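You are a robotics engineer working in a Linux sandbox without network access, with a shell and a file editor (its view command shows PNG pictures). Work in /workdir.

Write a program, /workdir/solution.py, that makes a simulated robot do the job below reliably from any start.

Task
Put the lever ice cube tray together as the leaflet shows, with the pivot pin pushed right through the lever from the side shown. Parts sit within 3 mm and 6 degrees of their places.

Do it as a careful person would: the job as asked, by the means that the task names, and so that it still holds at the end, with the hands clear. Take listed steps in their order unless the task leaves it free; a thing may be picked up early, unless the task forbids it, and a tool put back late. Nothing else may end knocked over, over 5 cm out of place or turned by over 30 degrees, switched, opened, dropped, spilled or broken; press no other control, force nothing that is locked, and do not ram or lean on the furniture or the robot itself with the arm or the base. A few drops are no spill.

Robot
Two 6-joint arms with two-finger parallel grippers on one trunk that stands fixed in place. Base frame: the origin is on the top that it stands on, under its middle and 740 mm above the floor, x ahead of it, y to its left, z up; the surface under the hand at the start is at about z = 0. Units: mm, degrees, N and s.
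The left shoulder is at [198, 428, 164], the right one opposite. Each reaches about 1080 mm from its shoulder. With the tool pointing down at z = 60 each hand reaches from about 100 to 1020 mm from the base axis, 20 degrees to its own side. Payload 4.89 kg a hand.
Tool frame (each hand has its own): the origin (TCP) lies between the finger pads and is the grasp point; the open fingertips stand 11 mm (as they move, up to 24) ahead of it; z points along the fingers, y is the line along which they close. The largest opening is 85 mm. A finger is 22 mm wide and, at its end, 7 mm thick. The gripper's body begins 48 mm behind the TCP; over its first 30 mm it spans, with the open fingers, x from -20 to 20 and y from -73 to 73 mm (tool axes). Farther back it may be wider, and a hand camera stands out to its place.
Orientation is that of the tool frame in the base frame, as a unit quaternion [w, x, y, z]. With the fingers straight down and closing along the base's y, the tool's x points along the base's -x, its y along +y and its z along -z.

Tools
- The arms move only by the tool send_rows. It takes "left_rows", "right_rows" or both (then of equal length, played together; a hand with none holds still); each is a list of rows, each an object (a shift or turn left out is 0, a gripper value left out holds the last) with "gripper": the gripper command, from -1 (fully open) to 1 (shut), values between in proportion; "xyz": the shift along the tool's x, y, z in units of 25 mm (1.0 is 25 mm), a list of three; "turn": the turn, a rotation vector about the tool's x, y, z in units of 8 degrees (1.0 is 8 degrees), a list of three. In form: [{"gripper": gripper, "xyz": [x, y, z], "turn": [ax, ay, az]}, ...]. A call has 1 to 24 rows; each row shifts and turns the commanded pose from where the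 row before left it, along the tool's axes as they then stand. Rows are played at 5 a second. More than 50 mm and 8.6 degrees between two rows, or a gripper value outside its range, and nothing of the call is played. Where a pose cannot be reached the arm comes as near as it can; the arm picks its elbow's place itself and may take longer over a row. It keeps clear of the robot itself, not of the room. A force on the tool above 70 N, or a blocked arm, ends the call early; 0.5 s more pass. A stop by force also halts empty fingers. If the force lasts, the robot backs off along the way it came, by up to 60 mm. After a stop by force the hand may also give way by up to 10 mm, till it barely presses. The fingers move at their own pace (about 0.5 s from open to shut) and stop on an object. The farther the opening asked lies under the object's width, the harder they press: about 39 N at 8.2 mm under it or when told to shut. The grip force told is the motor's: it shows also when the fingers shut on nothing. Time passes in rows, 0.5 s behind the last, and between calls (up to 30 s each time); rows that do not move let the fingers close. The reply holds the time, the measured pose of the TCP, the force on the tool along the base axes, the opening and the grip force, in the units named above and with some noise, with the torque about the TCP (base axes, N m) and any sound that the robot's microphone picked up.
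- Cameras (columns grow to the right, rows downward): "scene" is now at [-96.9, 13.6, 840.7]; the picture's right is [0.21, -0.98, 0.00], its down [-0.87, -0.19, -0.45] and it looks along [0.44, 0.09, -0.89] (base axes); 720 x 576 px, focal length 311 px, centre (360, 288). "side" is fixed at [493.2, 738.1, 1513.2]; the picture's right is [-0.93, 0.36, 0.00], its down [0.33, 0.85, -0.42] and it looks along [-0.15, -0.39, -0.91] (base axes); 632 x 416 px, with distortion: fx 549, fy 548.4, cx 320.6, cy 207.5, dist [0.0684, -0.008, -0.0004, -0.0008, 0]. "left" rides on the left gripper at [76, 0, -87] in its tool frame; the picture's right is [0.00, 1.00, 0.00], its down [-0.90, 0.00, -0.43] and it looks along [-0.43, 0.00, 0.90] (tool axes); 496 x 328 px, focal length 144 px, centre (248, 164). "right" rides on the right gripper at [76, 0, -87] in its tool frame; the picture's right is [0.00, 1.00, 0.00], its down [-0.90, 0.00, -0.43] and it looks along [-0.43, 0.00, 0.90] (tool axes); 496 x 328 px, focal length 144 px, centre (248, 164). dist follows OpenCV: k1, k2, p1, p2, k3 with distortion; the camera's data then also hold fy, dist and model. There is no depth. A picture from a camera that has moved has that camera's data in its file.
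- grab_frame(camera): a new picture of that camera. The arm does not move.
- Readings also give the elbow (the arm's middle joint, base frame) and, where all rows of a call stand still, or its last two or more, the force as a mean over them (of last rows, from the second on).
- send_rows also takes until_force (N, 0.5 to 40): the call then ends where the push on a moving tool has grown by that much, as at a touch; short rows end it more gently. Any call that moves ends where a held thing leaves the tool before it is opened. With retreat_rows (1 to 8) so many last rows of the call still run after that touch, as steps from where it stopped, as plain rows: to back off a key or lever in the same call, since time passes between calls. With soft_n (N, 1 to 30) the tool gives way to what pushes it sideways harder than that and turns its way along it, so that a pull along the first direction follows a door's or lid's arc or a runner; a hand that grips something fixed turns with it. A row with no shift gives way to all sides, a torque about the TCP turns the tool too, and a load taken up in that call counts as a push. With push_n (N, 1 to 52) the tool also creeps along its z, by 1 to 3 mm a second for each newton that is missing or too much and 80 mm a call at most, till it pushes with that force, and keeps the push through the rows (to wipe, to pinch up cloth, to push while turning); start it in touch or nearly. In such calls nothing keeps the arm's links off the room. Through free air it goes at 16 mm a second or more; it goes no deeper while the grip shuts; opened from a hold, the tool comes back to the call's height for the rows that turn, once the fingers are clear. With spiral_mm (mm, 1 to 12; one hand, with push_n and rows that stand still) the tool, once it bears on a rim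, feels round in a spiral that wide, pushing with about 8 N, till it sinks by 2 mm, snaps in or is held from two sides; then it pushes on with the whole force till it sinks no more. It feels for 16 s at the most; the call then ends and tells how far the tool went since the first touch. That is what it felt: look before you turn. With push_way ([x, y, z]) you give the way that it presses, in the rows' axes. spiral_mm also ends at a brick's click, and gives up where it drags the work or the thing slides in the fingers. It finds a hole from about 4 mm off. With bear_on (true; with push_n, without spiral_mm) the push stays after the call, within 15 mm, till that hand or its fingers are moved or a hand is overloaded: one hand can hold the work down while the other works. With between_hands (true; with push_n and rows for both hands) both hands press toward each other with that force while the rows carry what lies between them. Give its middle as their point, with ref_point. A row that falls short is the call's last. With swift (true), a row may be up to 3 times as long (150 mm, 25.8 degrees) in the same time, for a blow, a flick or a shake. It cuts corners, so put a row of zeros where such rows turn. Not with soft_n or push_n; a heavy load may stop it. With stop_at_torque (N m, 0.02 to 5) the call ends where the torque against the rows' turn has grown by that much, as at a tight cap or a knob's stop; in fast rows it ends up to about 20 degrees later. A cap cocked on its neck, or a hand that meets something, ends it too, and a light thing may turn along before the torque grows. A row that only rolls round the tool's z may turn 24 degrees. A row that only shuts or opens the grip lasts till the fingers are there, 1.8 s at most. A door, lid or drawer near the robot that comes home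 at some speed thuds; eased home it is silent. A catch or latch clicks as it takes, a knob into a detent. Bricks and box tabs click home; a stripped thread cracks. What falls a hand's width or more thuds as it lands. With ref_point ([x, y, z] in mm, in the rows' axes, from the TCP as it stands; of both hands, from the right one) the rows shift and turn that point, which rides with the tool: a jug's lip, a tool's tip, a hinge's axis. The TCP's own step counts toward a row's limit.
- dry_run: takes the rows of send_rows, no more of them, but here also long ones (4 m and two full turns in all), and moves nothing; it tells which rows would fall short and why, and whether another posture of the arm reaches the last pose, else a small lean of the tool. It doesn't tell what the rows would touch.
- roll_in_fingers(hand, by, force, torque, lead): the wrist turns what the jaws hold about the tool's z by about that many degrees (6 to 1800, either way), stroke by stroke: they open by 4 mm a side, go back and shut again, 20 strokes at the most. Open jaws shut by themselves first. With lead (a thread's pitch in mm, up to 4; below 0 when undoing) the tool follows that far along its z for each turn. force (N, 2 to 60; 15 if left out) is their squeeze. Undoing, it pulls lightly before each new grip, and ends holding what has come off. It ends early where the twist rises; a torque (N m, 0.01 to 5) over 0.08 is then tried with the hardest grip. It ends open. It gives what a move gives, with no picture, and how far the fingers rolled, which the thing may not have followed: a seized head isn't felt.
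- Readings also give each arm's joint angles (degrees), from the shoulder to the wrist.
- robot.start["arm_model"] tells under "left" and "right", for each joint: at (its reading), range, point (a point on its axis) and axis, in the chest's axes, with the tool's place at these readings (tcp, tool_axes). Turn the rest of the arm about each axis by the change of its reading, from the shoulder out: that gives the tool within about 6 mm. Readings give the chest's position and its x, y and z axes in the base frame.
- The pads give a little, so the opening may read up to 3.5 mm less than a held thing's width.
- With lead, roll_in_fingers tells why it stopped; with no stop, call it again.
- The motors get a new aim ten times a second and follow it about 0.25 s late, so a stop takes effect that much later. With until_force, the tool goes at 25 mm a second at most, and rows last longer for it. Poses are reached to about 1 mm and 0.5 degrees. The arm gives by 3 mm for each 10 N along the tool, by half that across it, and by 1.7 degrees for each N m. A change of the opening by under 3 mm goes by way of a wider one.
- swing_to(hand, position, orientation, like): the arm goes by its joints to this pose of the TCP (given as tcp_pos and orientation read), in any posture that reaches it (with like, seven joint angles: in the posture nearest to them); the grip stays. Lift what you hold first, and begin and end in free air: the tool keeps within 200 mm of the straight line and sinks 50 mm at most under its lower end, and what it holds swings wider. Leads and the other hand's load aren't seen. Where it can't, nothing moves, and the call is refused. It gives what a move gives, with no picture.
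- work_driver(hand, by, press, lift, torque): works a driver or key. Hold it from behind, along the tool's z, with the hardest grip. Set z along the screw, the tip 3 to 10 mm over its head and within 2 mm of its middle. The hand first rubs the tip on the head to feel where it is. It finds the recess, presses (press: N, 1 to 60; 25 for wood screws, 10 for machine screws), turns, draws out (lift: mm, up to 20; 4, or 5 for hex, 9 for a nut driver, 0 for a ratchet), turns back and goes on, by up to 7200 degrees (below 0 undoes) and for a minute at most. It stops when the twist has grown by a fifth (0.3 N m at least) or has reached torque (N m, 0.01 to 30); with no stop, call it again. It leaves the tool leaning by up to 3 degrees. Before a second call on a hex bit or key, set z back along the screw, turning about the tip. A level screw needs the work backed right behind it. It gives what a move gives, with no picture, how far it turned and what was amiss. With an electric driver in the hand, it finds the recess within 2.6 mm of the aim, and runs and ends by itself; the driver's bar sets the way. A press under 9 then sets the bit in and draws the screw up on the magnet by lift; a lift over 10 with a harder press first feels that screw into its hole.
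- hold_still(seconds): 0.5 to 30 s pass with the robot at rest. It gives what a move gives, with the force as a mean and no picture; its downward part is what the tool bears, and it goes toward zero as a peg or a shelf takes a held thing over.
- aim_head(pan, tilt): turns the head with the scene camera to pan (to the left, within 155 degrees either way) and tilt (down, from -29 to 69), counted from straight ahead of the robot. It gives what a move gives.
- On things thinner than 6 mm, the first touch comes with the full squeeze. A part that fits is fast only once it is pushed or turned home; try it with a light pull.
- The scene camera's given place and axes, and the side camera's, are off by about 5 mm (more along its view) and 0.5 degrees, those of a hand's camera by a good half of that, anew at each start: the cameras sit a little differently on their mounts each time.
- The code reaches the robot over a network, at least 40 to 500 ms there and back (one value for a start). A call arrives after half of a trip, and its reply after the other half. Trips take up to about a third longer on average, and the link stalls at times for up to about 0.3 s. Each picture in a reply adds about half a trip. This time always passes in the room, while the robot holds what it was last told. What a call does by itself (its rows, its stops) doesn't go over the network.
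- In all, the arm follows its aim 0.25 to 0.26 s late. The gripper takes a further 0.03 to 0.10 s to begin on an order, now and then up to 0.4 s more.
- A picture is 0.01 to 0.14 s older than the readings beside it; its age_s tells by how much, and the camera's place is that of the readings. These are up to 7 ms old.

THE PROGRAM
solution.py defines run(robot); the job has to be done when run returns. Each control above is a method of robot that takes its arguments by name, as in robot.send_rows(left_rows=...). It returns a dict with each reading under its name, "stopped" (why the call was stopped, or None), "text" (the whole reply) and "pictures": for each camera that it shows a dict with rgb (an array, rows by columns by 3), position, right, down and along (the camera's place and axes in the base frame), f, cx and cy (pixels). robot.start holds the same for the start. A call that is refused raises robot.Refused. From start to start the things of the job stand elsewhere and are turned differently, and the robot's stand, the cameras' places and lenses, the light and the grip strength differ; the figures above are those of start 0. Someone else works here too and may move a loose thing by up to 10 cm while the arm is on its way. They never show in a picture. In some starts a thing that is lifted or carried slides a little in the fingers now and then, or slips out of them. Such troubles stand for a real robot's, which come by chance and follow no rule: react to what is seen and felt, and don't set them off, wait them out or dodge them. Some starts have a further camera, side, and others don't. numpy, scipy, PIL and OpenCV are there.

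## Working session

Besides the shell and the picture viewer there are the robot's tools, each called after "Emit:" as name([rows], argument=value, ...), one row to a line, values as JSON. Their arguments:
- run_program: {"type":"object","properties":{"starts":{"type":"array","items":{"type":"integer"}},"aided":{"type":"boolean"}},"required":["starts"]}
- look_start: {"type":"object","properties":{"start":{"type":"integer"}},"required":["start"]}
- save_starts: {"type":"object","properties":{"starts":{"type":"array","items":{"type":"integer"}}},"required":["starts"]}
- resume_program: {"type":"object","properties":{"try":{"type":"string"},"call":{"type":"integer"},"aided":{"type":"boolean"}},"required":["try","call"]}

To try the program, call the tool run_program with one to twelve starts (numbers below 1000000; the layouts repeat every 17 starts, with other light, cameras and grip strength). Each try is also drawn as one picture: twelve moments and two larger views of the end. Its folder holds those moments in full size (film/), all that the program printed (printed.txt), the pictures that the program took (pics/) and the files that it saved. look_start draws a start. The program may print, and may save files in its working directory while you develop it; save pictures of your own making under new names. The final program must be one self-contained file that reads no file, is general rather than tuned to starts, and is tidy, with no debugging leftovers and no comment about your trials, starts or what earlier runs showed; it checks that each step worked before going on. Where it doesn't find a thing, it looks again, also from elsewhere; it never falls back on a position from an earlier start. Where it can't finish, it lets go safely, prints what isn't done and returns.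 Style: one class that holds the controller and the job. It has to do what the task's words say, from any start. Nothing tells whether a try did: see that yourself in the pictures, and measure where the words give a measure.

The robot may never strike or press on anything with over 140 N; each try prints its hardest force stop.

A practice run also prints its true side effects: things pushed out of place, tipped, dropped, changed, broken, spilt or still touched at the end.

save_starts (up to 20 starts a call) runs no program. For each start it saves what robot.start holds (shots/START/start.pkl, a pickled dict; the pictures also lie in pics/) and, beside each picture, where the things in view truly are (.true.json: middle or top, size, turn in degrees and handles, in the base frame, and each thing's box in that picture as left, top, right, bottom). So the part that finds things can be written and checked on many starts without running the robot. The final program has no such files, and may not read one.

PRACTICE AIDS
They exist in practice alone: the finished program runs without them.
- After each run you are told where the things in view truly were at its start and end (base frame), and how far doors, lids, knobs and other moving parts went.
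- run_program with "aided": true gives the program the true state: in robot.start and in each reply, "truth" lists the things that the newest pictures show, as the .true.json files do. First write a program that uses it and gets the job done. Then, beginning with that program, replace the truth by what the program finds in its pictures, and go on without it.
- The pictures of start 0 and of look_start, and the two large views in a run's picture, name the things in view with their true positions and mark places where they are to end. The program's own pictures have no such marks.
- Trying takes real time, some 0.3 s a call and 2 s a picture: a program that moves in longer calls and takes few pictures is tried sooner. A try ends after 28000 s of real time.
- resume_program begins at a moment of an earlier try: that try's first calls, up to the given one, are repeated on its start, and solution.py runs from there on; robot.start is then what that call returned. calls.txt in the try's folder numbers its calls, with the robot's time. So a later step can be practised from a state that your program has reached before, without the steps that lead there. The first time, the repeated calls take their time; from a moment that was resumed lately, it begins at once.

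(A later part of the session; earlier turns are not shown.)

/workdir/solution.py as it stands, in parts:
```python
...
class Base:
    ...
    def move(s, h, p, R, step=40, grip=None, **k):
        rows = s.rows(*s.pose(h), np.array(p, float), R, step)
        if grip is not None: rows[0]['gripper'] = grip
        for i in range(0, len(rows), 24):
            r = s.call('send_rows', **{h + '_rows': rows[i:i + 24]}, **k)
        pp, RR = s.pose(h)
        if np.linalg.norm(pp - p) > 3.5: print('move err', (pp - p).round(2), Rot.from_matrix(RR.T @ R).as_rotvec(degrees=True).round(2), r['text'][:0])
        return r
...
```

View /workdir/v/a.png

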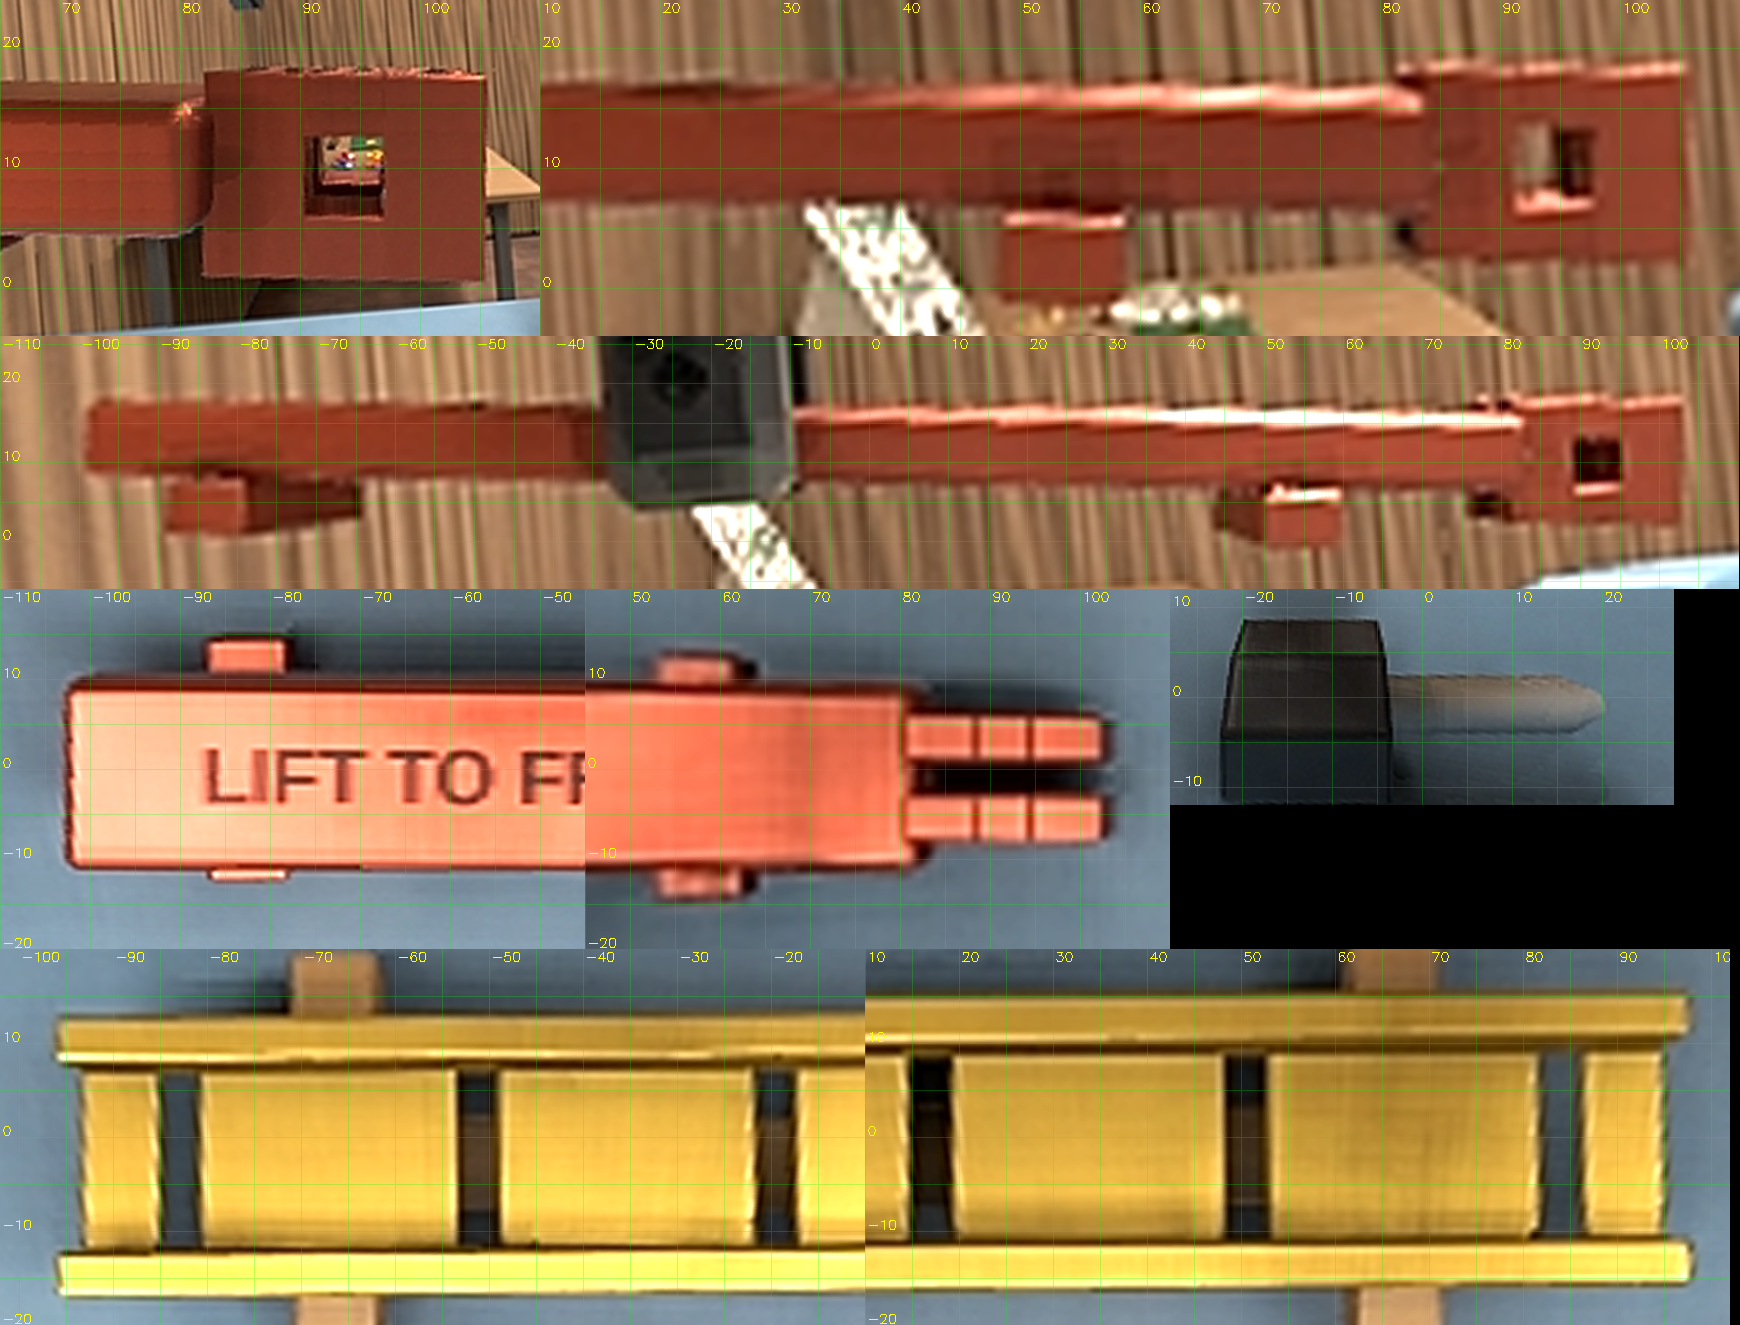

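```bash
mkdir -p /workdir/src; cd /workdir; cat > src/a_head.py <<'EOF'
"""Assembles the lever ice cube tray: spine, six dividers, link rail, lever, pivot pin.

Units are mm, degrees and N. Poses are 4 x 4 matrices. A part's frame has x along its
length, y the way the fingers close on it and z up from its foot. The tray's frame is the
pan's, with x toward the spine's post.
"""
from types import SimpleNamespace

import cv2
import numpy as np
from scipy.spatial.transform import Rotation


def frame(x=0.0, y=0.0, z=0.0, yaw=0.0, pitch=0.0, roll=0.0):
    pose = np.eye(4)
    pose[:3, :3] = Rotation.from_euler("ZYX", [yaw, pitch, roll], degrees=True).as_matrix()
    pose[:3, 3] = x, y, z
    return pose


def inverse(pose):
    return np.linalg.inv(pose)


def apply(pose, points):
    return np.asarray(points, float) @ pose[:3, :3].T + pose[:3, 3]


def heading(pose):
    """The turn of a pose about the vertical, told by its y axis."""
    return np.degrees(np.arctan2(-pose[0, 1], pose[1, 1]))


def wrap(angle, period=360.0):
    return (angle + period / 2) % period - period / 2


def gap(a, b):
    """Distance and angle between two poses."""
    step = inverse(a) @ b
    return np.linalg.norm(step[:3, 3]), np.degrees(Rotation.from_matrix(step[:3, :3]).magnitude())


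def lattice(box, spacing):
    """Points that fill a box (x0, x1, y0, y1, z0, z1)."""
    axes = [np.linspace(lo, hi, int(np.ceil((hi - lo) / spacing)) + 1)
            for lo, hi in zip(box[::2], box[1::2])]
    return np.stack(np.meshgrid(*axes, indexing="ij"), -1).reshape(-1, 3)


def box_distance(points, box):
    outside = np.maximum(np.array(box[::2]) - points, points - np.array(box[1::2]))
    return np.linalg.norm(np.maximum(outside, 0), axis=-1) + np.minimum(outside.max(-1), 0)


# The robot.
HANDS = ("left", "right")
SIDE = {"left": 1.0, "right": -1.0}
OTHER = {"left": "right", "right": "left"}
DOWN = frame(pitch=180)
UPPER_ARM, FOREARM, WRIST_OFFSET, WRIST_LINK, TOOL_LENGTH = 425.0, 392.0, 134.0, 100.0, 242.0
CAMERA = frame(76.4, 0, -86.6) @ frame(pitch=-25.42) @ frame(yaw=90)
TRUNK = [(-60, 60, -60, 60, 0, 100), (-140, 50, -45, 45, 80, 135), (-250, 10, -35, 35, 100, 900)]

# The parts: their outer boxes and their places in the tray.
SLOTS = (-85.0, -51.0, -17.0, 17.0, 51.0, 85.0)
STAND_SLOTS = (-105.0, -63.0, -21.0, 21.0, 63.0, 105.0)
FLOOR, PLATE, PIVOT_X, PIVOT_Z = 2.0, 32.0, 107.5, 56.0
EXTENT = {
    "pan": (-125, 125, -52, 52, 0, 38),
    "spine": (-121, 121, -1.3, 1.3, 0, 62),
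    "divider": (-47.5, 47.5, -1.3, 1.3, 0, 48),
    "rail": (-96, 96, -15, 15, 0, 11),
    "lever": (-103, 103, -15, 15, 0, 19),
    "pin": (-16, 24, -7.5, 7.5, 0, 15),
    "spine stand": (-80, 80, -20, 20, 0, 16),
    "divider stand": (-125, 125, -36, 36, 0, 17),
    "rail rest": (-73, 73, -25, 25, 0, 15),
    "leaflet": (-297, 0, -210, 210, -3, 0),
}
LEAFLET_SLOPE = 63.0


class Trouble(Exception):
    """A step can't be finished."""


EOF
cat > src/b_motion.py <<'EOF'
class TrayJob:
    def __init__(self, robot):
        self.robot = robot
        self.state = dict(robot.start)
        chest = np.array(self.state["chest position"], float)
        self.base = {h: chest + self.state["arm_model"][h]["point"][0] for h in HANDS}
        self.mount = {h: CAMERA for h in HANDS}
        self.load = {h: None for h in HANDS}
        self.known = {}
        self.tray_height = EXTENT["pan"][5]

    # ------------------------------------------------------------------ readings and moves

    def call(self, control, **arguments):
        reply = getattr(self.robot, control)(**arguments)
        self.state.update(reply)
        return reply

    def tool(self, hand):
        w, x, y, z = self.state[hand + "_orientation"]
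        pose = frame(*self.state[hand + "_tcp_pos"])
        pose[:3, :3] = Rotation.from_quat([x, y, z, w]).as_matrix()
        return pose

    def width(self, hand):
        return self.state[hand + "_width"]

    @staticmethod
    def tip_reach(width):
        """How far the fingertips stand ahead of the TCP at an opening."""
        return np.sqrt(57.15 ** 2 - (width / 2 - 6.2) ** 2) - 33.0

    @staticmethod
    def rows_between(start, poses):
        rows = []
        for pose in poses:
            step = inverse(start) @ pose
            turn = Rotation.from_matrix(step[:3, :3]).as_rotvec(degrees=True)
            rows.append({"xyz": (step[:3, 3] / 25).tolist(), "turn": (turn / 8).tolist()})
            start = pose
        return rows

    @staticmethod
    def line(start, end, stride):
        """Evenly spaced poses on the straight way to end."""
        distance, angle = gap(start, end)
        count = int(max(1, np.ceil(distance / stride), np.ceil(angle / 7)))
        turn = Rotation.from_matrix(start[:3, :3].T @ end[:3, :3]).as_rotvec()
        poses = []
        for share in np.arange(1, count + 1) / count:
            pose = start + (end - start) * share
            pose[:3, :3] = start[:3, :3] @ Rotation.from_rotvec(turn * share).as_matrix()
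            poses.append(pose)
        return poses

    def follow(self, hand, poses, opening=None, **guard):
        """Plays a path; gives the reason if it was stopped on the way."""
        rows = self.rows_between(self.tool(hand), poses)
        if opening is not None:
            rows[0]["gripper"] = 1 - opening / 42.5
        if not guard:
            rows.append({})
        for first in range(0, len(rows), 24):
            reply = self.call("send_rows", **{hand + "_rows": rows[first:first + 24]}, **guard)
            if reply["stopped"]:
                return reply["stopped"]
        return None

    def shift(self, hand, target, stride=15.0, opening=None, **guard):
        return self.follow(hand, self.line(self.tool(hand), target, stride), opening, **guard)

    def settle(self, hand, target, within=0.45, tries=5):
        """Works off what the arm has left of a move."""
        for _ in range(tries):
            distance, angle = gap(self.tool(hand), target)
            if distance < within and angle < 0.6 * within:
                break
            if self.shift(hand, target):
                break

    def set_opening(self, hand, opening):
        self.call("send_rows", **{hand + "_rows": [{"gripper": 1 - opening / 42.5}]})

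    # ------------------------------------------------------------------ reach and clearance

    def posture(self, hand, pose):
        """The arm's joints and links for a tool pose, or None where it is out of reach."""
        mirror = np.array([1.0, -SIDE[hand], 1.0])
        along, across = pose[:3, 2] * mirror, -pose[:3, 0] * mirror
        wrist = (pose[:3, 3] - self.base[hand]) * mirror - TOOL_LENGTH * along
        radius = np.hypot(*wrist[:2])
        if radius < WRIST_OFFSET + 15:
            return None
        swing = np.arctan2(wrist[1], wrist[0]) - np.arcsin(WRIST_OFFSET / radius)
        ahead = np.array([np.cos(swing), np.sin(swing), 0])
        aside = np.array([-ahead[1], ahead[0], 0])
        link = np.cross(along, aside)
        link /= np.linalg.norm(link)
        knuckle = wrist - WRIST_LINK * link
        span = np.hypot(knuckle @ ahead, knuckle[2])
        roll = np.degrees(np.arctan2(np.cross(link, across) @ along, link @ across))
        if not 158 < span < 800 or abs(roll) > 172 or abs(along @ aside) > 0.95:
            return None
        lift = np.arctan2(knuckle @ ahead, knuckle[2]) - np.arccos(
            (span ** 2 + UPPER_ARM ** 2 - FOREARM ** 2) / (2 * span * UPPER_ARM))
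        elbow = UPPER_ARM * (np.sin(lift) * ahead + [0, 0, np.cos(lift)])
        links = np.array([[0, 0, -120], [0, 0, 0], 150 * aside, elbow + 138 * aside,
                          knuckle - WRIST_OFFSET * aside, knuckle, wrist])
        return SimpleNamespace(swing=np.degrees(swing), roll=roll, span=span,
                               links=links * mirror + self.base[hand])

    def hand_boxes(self, width):
        """Boxes round the fingers, their links, the palm and the camera, in the tool frame."""
        tip, inner = self.tip_reach(width), width / 2
        boxes = [(-38, 38, -45, 45, -150, -62), (-20, 20, -25, 25, -62, -47),
                 (55, 95, -17, 17, -115, -72), (-80, 0, -22, 22, -165, -110)]
        for x, near, far, back, front in ((11, inner, inner + 8, tip - 8, tip),
                                          (11, inner, inner + 14, tip - 38, tip - 8),
                                          (19, inner + 2, inner + 27, tip - 56, tip - 38),
                                          (19, 12, max(62, inner + 31), -90, tip - 56)):
            boxes += [(-x, x, near, far, back, front), (-x, x, -far, -near, back, front)]
        return boxes

    def obstacles(self, skip=()):
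        solids = [(np.eye(4), box) for box in TRUNK]
        for name, pose in self.known.items():
            if name in skip:
                continue
            box = EXTENT[name]
            if name == "pan":
                box = box[:5] + (self.tray_height,)
            elif name == "divider stand":
                box = (-125, 125, -50, 50, 0, 54)
            elif name == "leaflet":
                box = box[:4] + (-120, 0)
            solids.append((inverse(pose), box))
        return solids

    def clearance(self, hand, poses, width, load=None, skip=()):
        """The least room that hand, wrist and load have on a path; below zero if blocked."""
        body = np.vstack([lattice(box, 20) for box in self.hand_boxes(width)])
        carried = np.empty((0, 3))
        if load is not None:
            carried = apply(load.grip, lattice(EXTENT[load.name], 15))
        solids = self.obstacles(skip)
        room = np.inf
        for pose in poses:
            arm = self.posture(hand, pose)
            if arm is None:
                return -np.inf
            points, cargo = apply(pose, np.vstack([body, carried])), apply(pose, carried)
            for to_box, box in solids:
                room = min(room, box_distance(apply(to_box, points), box).min(),
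                           box_distance(apply(to_box, arm.links[4:]), box).min() - 60)
            for start, end, radius in zip(arm.links[:3], arm.links[1:4], (72, 64, 58)):
                if len(cargo):
                    share = np.clip((cargo - start) @ (end - start) / np.sum((end - start) ** 2), 0, 1)
                    nearest = start + share[:, None] * (end - start)
                    room = min(room, np.linalg.norm(cargo - nearest, axis=1).min() - radius)
        return room

    def arc(self, hand, start, end, stride):
        """Poses on the way round the arm's base, with the wrist turning the way that it can."""
        def coordinates(pose):
            offset = pose[:2, 3] - self.base[hand][:2]
            level = frame(yaw=-heading(pose)) @ pose @ DOWN
            return np.array([np.degrees(np.arctan2(offset[1], offset[0])), np.hypot(*offset),
                             pose[2, 3], heading(pose),
                             np.degrees(np.arctan2(level[0, 2], level[2, 2]))])

        def roll(values):
            swing = -SIDE[hand] * values[0] - np.degrees(np.arcsin(min(1, WRIST_OFFSET / values[1])))
            return swing + SIDE[hand] * values[3]

        first, last = coordinates(start), coordinates(end)
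        for values, pose in ((first, start), (last, end)):
            arm = self.posture(hand, pose)
            wanted = arm.roll if arm else wrap(roll(values))
            values[3] += SIDE[hand] * 360 * np.round((wanted - roll(values)) / 360)
        change = last - first
        length = np.linalg.norm([np.radians(change[0]) * max(first[1], last[1]), change[1], change[2]])
        count = int(max(1, np.ceil(length / stride), np.ceil(np.hypot(*change[3:]) / 7.5)))
        poses = []
        for share in np.arange(1, count + 1) / count:
            bearing, radius, z, yaw, lean = first + change * share
            x, y = self.base[hand][:2] + radius * frame(yaw=bearing)[:2, 0]
            poses.append(frame(x, y, z, yaw, lean) @ DOWN)
        return poses

    def routes(self, hand, start, end):
        """Ways from one pose to another, the most direct first."""
        stride = 40.0 if self.load[hand] is None else 28.0

        def moved(pose, height, outward):
            offset = pose[:2, 3] - self.base[hand][:2]
            radius = np.hypot(*offset)
            reach = np.clip(radius, 330, 520) if outward else radius
            via = pose.copy()
            via[:2, 3] = self.base[hand][:2] + offset * reach / radius
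            via[2, 3] = max(height, pose[2, 3])
            return via

        top = max(start[2, 3], end[2, 3])
        plans = [[], [moved(start, top, False), moved(end, top, False)]]
        for height in (top, 150, 200, 340):
            if height >= top:
                plans.append([moved(start, height, False), moved(end, height, False)])
                plans.append([moved(start, height, True), moved(end, height, True)])
                plans.append([moved(start, 0, True), moved(start, height, True),
                              moved(end, height, True), moved(end, 0, True)])
        for vias in plans:
            path, last = [], start
            for pose in vias + [end]:
                if max(gap(last, pose)) > 1.5 or pose is end:
                    path += self.arc(hand, last, pose, stride)
                    last = pose
            yield path

    def in_reach(self, hand, path):
        """Asks the robot whether the arm can follow a path without meeting its own body."""
        picks = np.unique(np.linspace(0, len(path) - 1, 24).round().astype(int))
        rows = self.rows_between(self.tool(hand), [path[i] for i in picks])
        try:
            return "fall short" not in self.robot.dry_run(**{hand + "_rows": rows})["text"]
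        except self.robot.Refused:
            return False

    def route(self, hand, target, opening=None, then=()):
        """A clear path to target from which the poses in then can be reached too, or None."""
        start = self.tool(hand)
        width, load = max(self.width(hand), opening or 0), self.load[hand]
        at_end = self.clearance(hand, [target], width, load)
        if at_end < 3:
            return None
        needed = min(20, at_end - 2, self.clearance(hand, [start], width, load) - 2)
        refusals = 0
        for path in self.routes(hand, start, target):
            if self.clearance(hand, path, width, load) >= max(needed, -1e3):
                if self.in_reach(hand, path + list(then)):
                    return path
                refusals += 1
                if refusals == 4:
                    break
        return None

    def go(self, hand, target, opening=None, then=()):
        """Moves through free air; False if there is no clear way."""
        path = self.route(hand, target, opening, then)
        if path is None:
            return False
        stop = self.follow(hand, path, opening)
        if stop and "left the tool" not in stop:
            print("stopped on the way:", stop)
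        return not stop and gap(self.tool(hand), target)[0] < 8

    def park(self, hand):
        """Takes a hand out to its own side, clear of the work and of the other arm."""
        for yaw in (-60, -150, 30):
            spot = frame(260, SIDE[hand] * 790, 320, -SIDE[hand] * yaw) @ DOWN
            if np.linalg.norm((self.tool(hand) - spot)[:3, 3]) < 20 or self.go(hand, spot):
                return
        raise Trouble(f"the {hand} hand finds no clear way aside")

EOF
cat > src/collect.py <<'EOF'
    def snap(self, hand, tag):
        r = self.call('grab_frame', camera=hand)
        self.saved.append(dict(tag=tag, hand=hand, pic=r['pictures'][hand], tool=self.tool(hand), width=self.width(hand), truth=r.get('truth')))
        for t in r.get('truth') or []: self.learn(t)
    def learn(self, t):
        n={'ice cube pan':'pan','slotted spine':'spine','link rail':'rail','pivot pin':'pin'}.get(t['name'],t['name'])
        x,y,_=t['centre']; T=frame(x,y,t['foot_top_z'][0],t['yaw'])
        if n=='divider': return
        if n=='pin': T=T@frame(yaw=90)@frame(-4)
        if n=='leaflet': T=T@frame(yaw=90)@frame(-96)@frame(yaw=180,pitch=LEAFLET_SLOPE)
        self.known[n]=T
    def collect(self):
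        import pickle
        self.saved=[]
        for t in self.robot.start['truth']: self.learn(t)
        for h in HANDS:
            T=self.tool(h); T[2,3]=340; self.shift(h,T,30)
        self.park('left')
        for h in ('right','left'):
            s=SIDE[h]
            for x,y,yaw in ((400,330,90),(400,20,90),(300,100,180),(380,250,-20)):
                if self.go(h, frame(x,s*y,330,-s*yaw)@DOWN, 0): self.snap(h,'over')
                else: print('no overview',h,x,y)
            pan=self.known['pan']
            for yaw,z,lean,off in ((0,240,0,0),(90,190,0,25),(180,190,0,-30),(270,240,-15,0)):
                T=pan@frame(yaw=yaw)@frame(-off,0,z,0,lean)@DOWN@frame(*-CAMERA[:3,3])
                if self.go(h,T,85): self.snap(h,'cal')
                else: print('no cal',h,yaw)
            for n,z in ((('spine',100),('rail',95),('lever',85),('pin',75)) if h=='right' else (('divider stand',115),)):
              for x in ((0,) if h=='right' else (105,-21)):
                for flip,lean in [(f,l) for l in (0,15,-15,30,-30,40,-40) for f in (180,0)]:
                    if n not in self.known: break
                    T=self.known[n]@frame(x,0,0,flip+(90 if h=='left' else 0))@frame(0,0,z-24-self.known[n][2,3],0,lean)@DOWN@frame(0,0,-24)
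                    if self.go(h,T,70): self.snap(h,n); break
                else: print('no hover',n)
            self.park(h)
        pickle.dump(self.saved,open('snaps.pkl','wb'))
def run(robot):
    TrayJob(robot).collect()
EOF
cat src/a_head.py src/b_motion.py src/collect.py > solution.py; python3 -c "
import solution as s, numpy as np
print(s.CAMERA.round(3), s.DOWN.round(2))
T=s.frame(yaw=0)@s.frame(yaw=180,pitch=63); print(s.apply(T,[[-297,0,0],[0,0,-100]]))"
```

```text
[[  0.     -0.903  -0.429  76.4  ]
 [  1.      0.      0.      0.   ]
 [  0.     -0.429   0.903 -86.6  ]
 [  0.      0.      0.      1.   ]] [[-1.  0.  0.  0.]
 [ 0.  1.  0.  0.]
 [-0.  0. -1.  0.]
 [ 0.  0.  0.  1.]]
[[ 1.34835178e+02 -1.65125470e-14  2.64628938e+02]
 [ 8.91006524e+01 -1.09116829e-14 -4.53990500e+01]]
```

Emit:
run_program(starts=[11,3], aided=true)

```text
start 11: the program ran to its end; ended at 124 s after 75 calls; force stops 0; side effects: none; picture: runs/010_start11/film.png
truly, at the start (base frame, mm): ice cube pan middle [196.0, -126.0, 19.0], turned -72.0 degrees; slotted spine middle [486.0, -425.0, 36.0], turned -94.0 degrees; divider middle [452.0, 298.0, 29.0], turned -119.0 degrees; divider middle [432.0, 261.0, 29.0], turned -119.0 degrees; divider middle [412.0, 224.0, 29.0], turned -119.0 degrees; divider middle [391.0, 188.0, 29.0], turned -119.0 degrees; divider middle [371.0, 151.0, 29.0], turned -119.0 degrees; divider middle [351.0, 114.0, 29.0], turned -119.0 degrees; link rail middle [384.0, -355.0, 18.0], turned -101.0 degrees; lever middle [260.0, -394.0, 10.0], turned -74.0 degrees; pivot pin middle [457.0, -126.0, 7.0], turned -89.0 degrees; leaflet middle [670.0, -233.0, 133.0], turned -103.0 degrees; divider stand middle [402.0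, 206.0, 9.0], turned -119.0 degrees; spine stand middle [486.0, -425.0, 8.0], turned -94.0 degrees; rail rest middle [384.0, -355.0, 6.0], turned -101.0 degrees
truly, at the end (base frame, mm): ice cube pan middle [196.0, -126.0, 19.0], turned -72.0 degrees; slotted spine middle [486.0, -425.0, 36.0], turned -94.0 degrees; divider middle [452.0, 298.0, 29.0], turned -119.0 degrees; divider middle [432.0, 261.0, 29.0], turned -119.0 degrees; divider middle [412.0, 224.0, 29.0], turned -119.0 degrees; divider middle [391.0, 188.0, 29.0], turned -119.0 degrees; divider middle [371.0, 151.0, 29.0], turned -119.0 degrees; divider middle [351.0, 114.0, 29.0], turned -119.0 degrees; link rail middle [384.0, -355.0, 18.0], turned -101.0 degrees; lever middle [260.0, -394.0, 10.0], turned -74.0 degrees; pivot pin middle [457.0, -126.0, 7.0], turned -89.0 degrees
no cal left 270

start 3: the program ran to its end; ended at 133 s after 100 calls; force stops 0; side effects: none; picture: runs/010_start3/film.png
truly, at the start (base frame, mm): ice cube pan middle [375.0, -15.0, 19.0], turned -169.0 degrees; slotted spine middle [469.0, -449.0, 36.0], turned -77.0 degrees; divider middle [360.0, 317.0, 29.0], turned -86.0 degrees; divider middle [363.0, 275.0, 29.0], turned -86.0 degrees; divider middle [366.0, 233.0, 29.0], turned -86.0 degrees; divider middle [369.0, 191.0, 29.0], turned -86.0 degrees; divider middle [372.0, 149.0, 29.0], turned -86.0 degrees; divider middle [375.0, 107.0, 29.0], turned -86.0 degrees; link rail middle [339.0, -429.0, 18.0], turned -114.0 degrees; lever middle [191.0, -496.0, 10.0], turned -101.0 degrees; pivot pin middle [414.0, -250.0, 7.0], turned -70.0 degrees; divider stand middle [367.0, 212.0, 9.0], turned -86.0 degrees; leaflet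 middle [657.0, -47.0, 133.0], turned -99.0 degrees
truly, at the end (base frame, mm): ice cube pan middle [375.0, -15.0, 19.0], turned -169.0 degrees; slotted spine middle [469.0, -449.0, 36.0], turned -77.0 degrees; divider middle [360.0, 317.0, 29.0], turned -86.0 degrees; divider middle [363.0, 275.0, 29.0], turned -86.0 degrees; divider middle [366.0, 233.0, 29.0], turned -86.0 degrees; divider middle [369.0, 191.0, 29.0], turned -86.0 degrees; divider middle [372.0, 149.0, 29.0], turned -86.0 degrees; divider middle [375.0, 107.0, 29.0], turned -86.0 degrees; link rail middle [339.0, -429.0, 18.0], turned -114.0 degrees; lever middle [191.0, -496.0, 10.0], turned -101.0 degrees; pivot pin middle [414.0, -250.0, 7.0], turned -70.0 degrees
no hover lever
```

```bash
cd /workdir && ls && cat src/a_head.py && cat src/b_motion.py
```

```text
ba.py
base.py
e1.py
e2.py
e3.py
e4.py
e5.py
e6.py
kin.py
mont.py
pics
rect.py
runs
shots
solution.py
src
start0
t1.py
t2.py
v
"""Assembles the lever ice cube tray: spine, six dividers, link rail, lever, pivot pin.

Units are mm, degrees and N. Poses are 4 x 4 matrices. A part's frame has x along its
length, y the way the fingers close on it and z up from its foot. The tray's frame is the
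pan's, with x toward the spine's post.
"""
from types import SimpleNamespace

import cv2
import numpy as np
from scipy.spatial.transform import Rotation


def frame(x=0.0, y=0.0, z=0.0, yaw=0.0, pitch=0.0, roll=0.0):
    pose = np.eye(4)
    pose[:3, :3] = Rotation.from_euler("ZYX", [yaw, pitch, roll], degrees=True).as_matrix()
    pose[:3, 3] = x, y, z
    return pose


def inverse(pose):
    return np.linalg.inv(pose)


def apply(pose, points):
    return np.asarray(points, float) @ pose[:3, :3].T + pose[:3, 3]


def heading(pose):
    """The turn of a pose about the vertical, told by its y axis."""
    return np.degrees(np.arctan2(-pose[0, 1], pose[1, 1]))


def wrap(angle, period=360.0):
    return (angle + period / 2) % period - period / 2


def gap(a, b):
    """Distance and angle between two poses."""
    step = inverse(a) @ b
    return np.linalg.norm(step[:3, 3]), np.degrees(Rotation.from_matrix(step[:3, :3]).magnitude())


def lattice(box, spacing):
    """Points that fill a box (x0, x1, y0, y1, z0, z1)."""
    axes = [np.linspace(lo, hi, int(np.ceil((hi - lo) / spacing)) + 1)
            for lo, hi in zip(box[::2], box[1::2])]
    return np.stack(np.meshgrid(*axes, indexing="ij"), -1).reshape(-1, 3)


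def box_distance(points, box):
    outside = np.maximum(np.array(box[::2]) - points, points - np.array(box[1::2]))
    return np.linalg.norm(np.maximum(outside, 0), axis=-1) + np.minimum(outside.max(-1), 0)


# The robot.
HANDS = ("left", "right")
SIDE = {"left": 1.0, "right": -1.0}
OTHER = {"left": "right", "right": "left"}
DOWN = frame(pitch=180)
UPPER_ARM, FOREARM, WRIST_OFFSET, WRIST_LINK, TOOL_LENGTH = 425.0, 392.0, 134.0, 100.0, 242.0
CAMERA = frame(76.4, 0, -86.6) @ frame(pitch=-25.42) @ frame(yaw=90)
TRUNK = [(-60, 60, -60, 60, 0, 100), (-140, 50, -45, 45, 80, 135), (-250, 10, -35, 35, 100, 900)]

# The parts: their outer boxes and their places in the tray.
SLOTS = (-85.0, -51.0, -17.0, 17.0, 51.0, 85.0)
STAND_SLOTS = (-105.0, -63.0, -21.0, 21.0, 63.0, 105.0)
FLOOR, PLATE, PIVOT_X, PIVOT_Z = 2.0, 32.0, 107.5, 56.0
EXTENT = {
    "pan": (-125, 125, -52, 52, 0, 38),
    "spine": (-121, 121, -1.3, 1.3, 0, 62),
    "divider": (-47.5, 47.5, -1.3, 1.3, 0, 48),
    "rail": (-96, 96, -15, 15, 0, 11),
    "lever": (-103, 103, -15, 15, 0, 19),
    "pin": (-16, 24, -7.5, 7.5, 0, 15),
    "spine stand": (-80, 80, -20, 20, 0, 16),
    "divider stand": (-125, 125, -36, 36, 0, 17),
    "rail rest": (-73, 73, -25, 25, 0, 15),
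    "leaflet": (-297, 0, -210, 210, -3, 0),
}
LEAFLET_SLOPE = 63.0


class Trouble(Exception):
    """A step can't be finished."""


class TrayJob:
    def __init__(self, robot):
        self.robot = robot
        self.state = dict(robot.start)
        chest = np.array(self.state["chest position"], float)
        self.base = {h: chest + self.state["arm_model"][h]["point"][0] for h in HANDS}
        self.mount = {h: CAMERA for h in HANDS}
        self.load = {h: None for h in HANDS}
        self.known = {}
        self.tray_height = EXTENT["pan"][5]

    # ------------------------------------------------------------------ readings and moves

    def call(self, control, **arguments):
        reply = getattr(self.robot, control)(**arguments)
        self.state.update(reply)
        return reply

    def tool(self, hand):
        w, x, y, z = self.state[hand + "_orientation"]
        pose = frame(*self.state[hand + "_tcp_pos"])
        pose[:3, :3] = Rotation.from_quat([x, y, z, w]).as_matrix()
        return pose

    def width(self, hand):
        return self.state[hand + "_width"]

    @staticmethod
    def tip_reach(width):
        """How far the fingertips stand ahead of the TCP at an opening."""
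        return np.sqrt(57.15 ** 2 - (width / 2 - 6.2) ** 2) - 33.0

    @staticmethod
    def rows_between(start, poses):
        rows = []
        for pose in poses:
            step = inverse(start) @ pose
            turn = Rotation.from_matrix(step[:3, :3]).as_rotvec(degrees=True)
            rows.append({"xyz": (step[:3, 3] / 25).tolist(), "turn": (turn / 8).tolist()})
            start = pose
        return rows

    @staticmethod
    def line(start, end, stride):
        """Evenly spaced poses on the straight way to end."""
        distance, angle = gap(start, end)
        count = int(max(1, np.ceil(distance / stride), np.ceil(angle / 7)))
        turn = Rotation.from_matrix(start[:3, :3].T @ end[:3, :3]).as_rotvec()
        poses = []
        for share in np.arange(1, count + 1) / count:
            pose = start + (end - start) * share
            pose[:3, :3] = start[:3, :3] @ Rotation.from_rotvec(turn * share).as_matrix()
            poses.append(pose)
        return poses

    def follow(self, hand, poses, opening=None, **guard):
        """Plays a path; gives the reason if it was stopped on the way."""
        rows = self.rows_between(self.tool(hand), poses)
        if opening is not None:
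            rows[0]["gripper"] = 1 - opening / 42.5
        if not guard:
            rows.append({})
        for first in range(0, len(rows), 24):
            reply = self.call("send_rows", **{hand + "_rows": rows[first:first + 24]}, **guard)
            if reply["stopped"]:
                return reply["stopped"]
        return None

    def shift(self, hand, target, stride=15.0, opening=None, **guard):
        return self.follow(hand, self.line(self.tool(hand), target, stride), opening, **guard)

    def settle(self, hand, target, within=0.45, tries=5):
        """Works off what the arm has left of a move."""
        for _ in range(tries):
            distance, angle = gap(self.tool(hand), target)
            if distance < within and angle < 0.6 * within:
                break
            if self.shift(hand, target):
                break

    def set_opening(self, hand, opening):
        self.call("send_rows", **{hand + "_rows": [{"gripper": 1 - opening / 42.5}]})

    # ------------------------------------------------------------------ reach and clearance

    def posture(self, hand, pose):
        """The arm's joints and links for a tool pose, or None where it is out of reach."""
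        mirror = np.array([1.0, -SIDE[hand], 1.0])
        along, across = pose[:3, 2] * mirror, -pose[:3, 0] * mirror
        wrist = (pose[:3, 3] - self.base[hand]) * mirror - TOOL_LENGTH * along
        radius = np.hypot(*wrist[:2])
        if radius < WRIST_OFFSET + 15:
            return None
        swing = np.arctan2(wrist[1], wrist[0]) - np.arcsin(WRIST_OFFSET / radius)
        ahead = np.array([np.cos(swing), np.sin(swing), 0])
        aside = np.array([-ahead[1], ahead[0], 0])
        link = np.cross(along, aside)
        link /= np.linalg.norm(link)
        knuckle = wrist - WRIST_LINK * link
        span = np.hypot(knuckle @ ahead, knuckle[2])
        roll = np.degrees(np.arctan2(np.cross(link, across) @ along, link @ across))
        if not 158 < span < 800 or abs(roll) > 172 or abs(along @ aside) > 0.95:
            return None
        lift = np.arctan2(knuckle @ ahead, knuckle[2]) - np.arccos(
            (span ** 2 + UPPER_ARM ** 2 - FOREARM ** 2) / (2 * span * UPPER_ARM))
        elbow = UPPER_ARM * (np.sin(lift) * ahead + [0, 0, np.cos(lift)])
        links = np.array([[0, 0, -120], [0, 0, 0], 150 * aside, elbow + 138 * aside,
                          knuckle - WRIST_OFFSET * aside, knuckle, wrist])
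        return SimpleNamespace(swing=np.degrees(swing), roll=roll, span=span,
                               links=links * mirror + self.base[hand])

    def hand_boxes(self, width):
        """Boxes round the fingers, their links, the palm and the camera, in the tool frame."""
        tip, inner = self.tip_reach(width), width / 2
        boxes = [(-38, 38, -45, 45, -150, -62), (-20, 20, -25, 25, -62, -47),
                 (55, 95, -17, 17, -115, -72), (-80, 0, -22, 22, -165, -110)]
        for x, near, far, back, front in ((11, inner, inner + 8, tip - 8, tip),
                                          (11, inner, inner + 14, tip - 38, tip - 8),
                                          (19, inner + 2, inner + 27, tip - 56, tip - 38),
                                          (19, 12, max(62, inner + 31), -90, tip - 56)):
            boxes += [(-x, x, near, far, back, front), (-x, x, -far, -near, back, front)]
        return boxes

    def obstacles(self, skip=()):
        solids = [(np.eye(4), box) for box in TRUNK]
        for name, pose in self.known.items():
            if name in skip:
                continue
            box = EXTENT[name]
            if name == "pan":
                box = box[:5] + (self.tray_height,)
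            elif name == "divider stand":
                box = (-125, 125, -50, 50, 0, 54)
            elif name == "leaflet":
                box = box[:4] + (-120, 0)
            solids.append((inverse(pose), box))
        return solids

    def clearance(self, hand, poses, width, load=None, skip=()):
        """The least room that hand, wrist and load have on a path; below zero if blocked."""
        body = np.vstack([lattice(box, 20) for box in self.hand_boxes(width)])
        carried = np.empty((0, 3))
        if load is not None:
            carried = apply(load.grip, lattice(EXTENT[load.name], 15))
        solids = self.obstacles(skip)
        room = np.inf
        for pose in poses:
            arm = self.posture(hand, pose)
            if arm is None:
                return -np.inf
            points, cargo = apply(pose, np.vstack([body, carried])), apply(pose, carried)
            for to_box, box in solids:
                room = min(room, box_distance(apply(to_box, points), box).min(),
                           box_distance(apply(to_box, arm.links[4:]), box).min() - 60)
            for start, end, radius in zip(arm.links[:3], arm.links[1:4], (72, 64, 58)):
                if len(cargo):
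                    share = np.clip((cargo - start) @ (end - start) / np.sum((end - start) ** 2), 0, 1)
                    nearest = start + share[:, None] * (end - start)
                    room = min(room, np.linalg.norm(cargo - nearest, axis=1).min() - radius)
        return room

    def arc(self, hand, start, end, stride):
        """Poses on the way round the arm's base, with the wrist turning the way that it can."""
        def coordinates(pose):
            offset = pose[:2, 3] - self.base[hand][:2]
            level = frame(yaw=-heading(pose)) @ pose @ DOWN
            return np.array([np.degrees(np.arctan2(offset[1], offset[0])), np.hypot(*offset),
                             pose[2, 3], heading(pose),
                             np.degrees(np.arctan2(level[0, 2], level[2, 2]))])

        def roll(values):
            swing = -SIDE[hand] * values[0] - np.degrees(np.arcsin(min(1, WRIST_OFFSET / values[1])))
            return swing + SIDE[hand] * values[3]

        first, last = coordinates(start), coordinates(end)
        for values, pose in ((first, start), (last, end)):
            arm = self.posture(hand, pose)
            wanted = arm.roll if arm else wrap(roll(values))
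            values[3] += SIDE[hand] * 360 * np.round((wanted - roll(values)) / 360)
        change = last - first
        length = np.linalg.norm([np.radians(change[0]) * max(first[1], last[1]), change[1], change[2]])
        count = int(max(1, np.ceil(length / stride), np.ceil(np.hypot(*change[3:]) / 7.5)))
        poses = []
        for share in np.arange(1, count + 1) / count:
            bearing, radius, z, yaw, lean = first + change * share
            x, y = self.base[hand][:2] + radius * frame(yaw=bearing)[:2, 0]
            poses.append(frame(x, y, z, yaw, lean) @ DOWN)
        return poses

    def routes(self, hand, start, end):
        """Ways from one pose to another, the most direct first."""
        stride = 40.0 if self.load[hand] is None else 28.0

        def moved(pose, height, outward):
            offset = pose[:2, 3] - self.base[hand][:2]
            radius = np.hypot(*offset)
            reach = np.clip(radius, 330, 520) if outward else radius
            via = pose.copy()
            via[:2, 3] = self.base[hand][:2] + offset * reach / radius
            via[2, 3] = max(height, pose[2, 3])
            return via

        top = max(start[2, 3], end[2, 3])
        plans = [[], [moved(start, top, False), moved(end, top, False)]]
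        for height in (top, 150, 200, 340):
            if height >= top:
                plans.append([moved(start, height, False), moved(end, height, False)])
                plans.append([moved(start, height, True), moved(end, height, True)])
                plans.append([moved(start, 0, True), moved(start, height, True),
                              moved(end, height, True), moved(end, 0, True)])
        for vias in plans:
            path, last = [], start
            for pose in vias + [end]:
                if max(gap(last, pose)) > 1.5 or pose is end:
                    path += self.arc(hand, last, pose, stride)
                    last = pose
            yield path

    def in_reach(self, hand, path):
        """Asks the robot whether the arm can follow a path without meeting its own body."""
        picks = np.unique(np.linspace(0, len(path) - 1, 24).round().astype(int))
        rows = self.rows_between(self.tool(hand), [path[i] for i in picks])
        try:
            return "fall short" not in self.robot.dry_run(**{hand + "_rows": rows})["text"]
        except self.robot.Refused:
            return False

    def route(self, hand, target, opening=None, then=()):
        """A clear path to target from which the poses in then can be reached too, or None."""
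        start = self.tool(hand)
        width, load = max(self.width(hand), opening or 0), self.load[hand]
        at_end = self.clearance(hand, [target], width, load)
        if at_end < 3:
            return None
        needed = min(20, at_end - 2, self.clearance(hand, [start], width, load) - 2)
        refusals = 0
        for path in self.routes(hand, start, target):
            if self.clearance(hand, path, width, load) >= max(needed, -1e3):
                if self.in_reach(hand, path + list(then)):
                    return path
                refusals += 1
                if refusals == 4:
                    break
        return None

    def go(self, hand, target, opening=None, then=()):
        """Moves through free air; False if there is no clear way."""
        path = self.route(hand, target, opening, then)
        if path is None:
            return False
        stop = self.follow(hand, path, opening)
        if stop and "left the tool" not in stop:
            print("stopped on the way:", stop)
        return not stop and gap(self.tool(hand), target)[0] < 8

    def park(self, hand):
        """Takes a hand out to its own side, clear of the work and of the other arm."""
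        for yaw in (-60, -150, 30):
            spot = frame(260, SIDE[hand] * 790, 320, -SIDE[hand] * yaw) @ DOWN
            if np.linalg.norm((self.tool(hand) - spot)[:3, 3]) < 20 or self.go(hand, spot):
                return
        raise Trouble(f"the {hand} hand finds no clear way aside")
```

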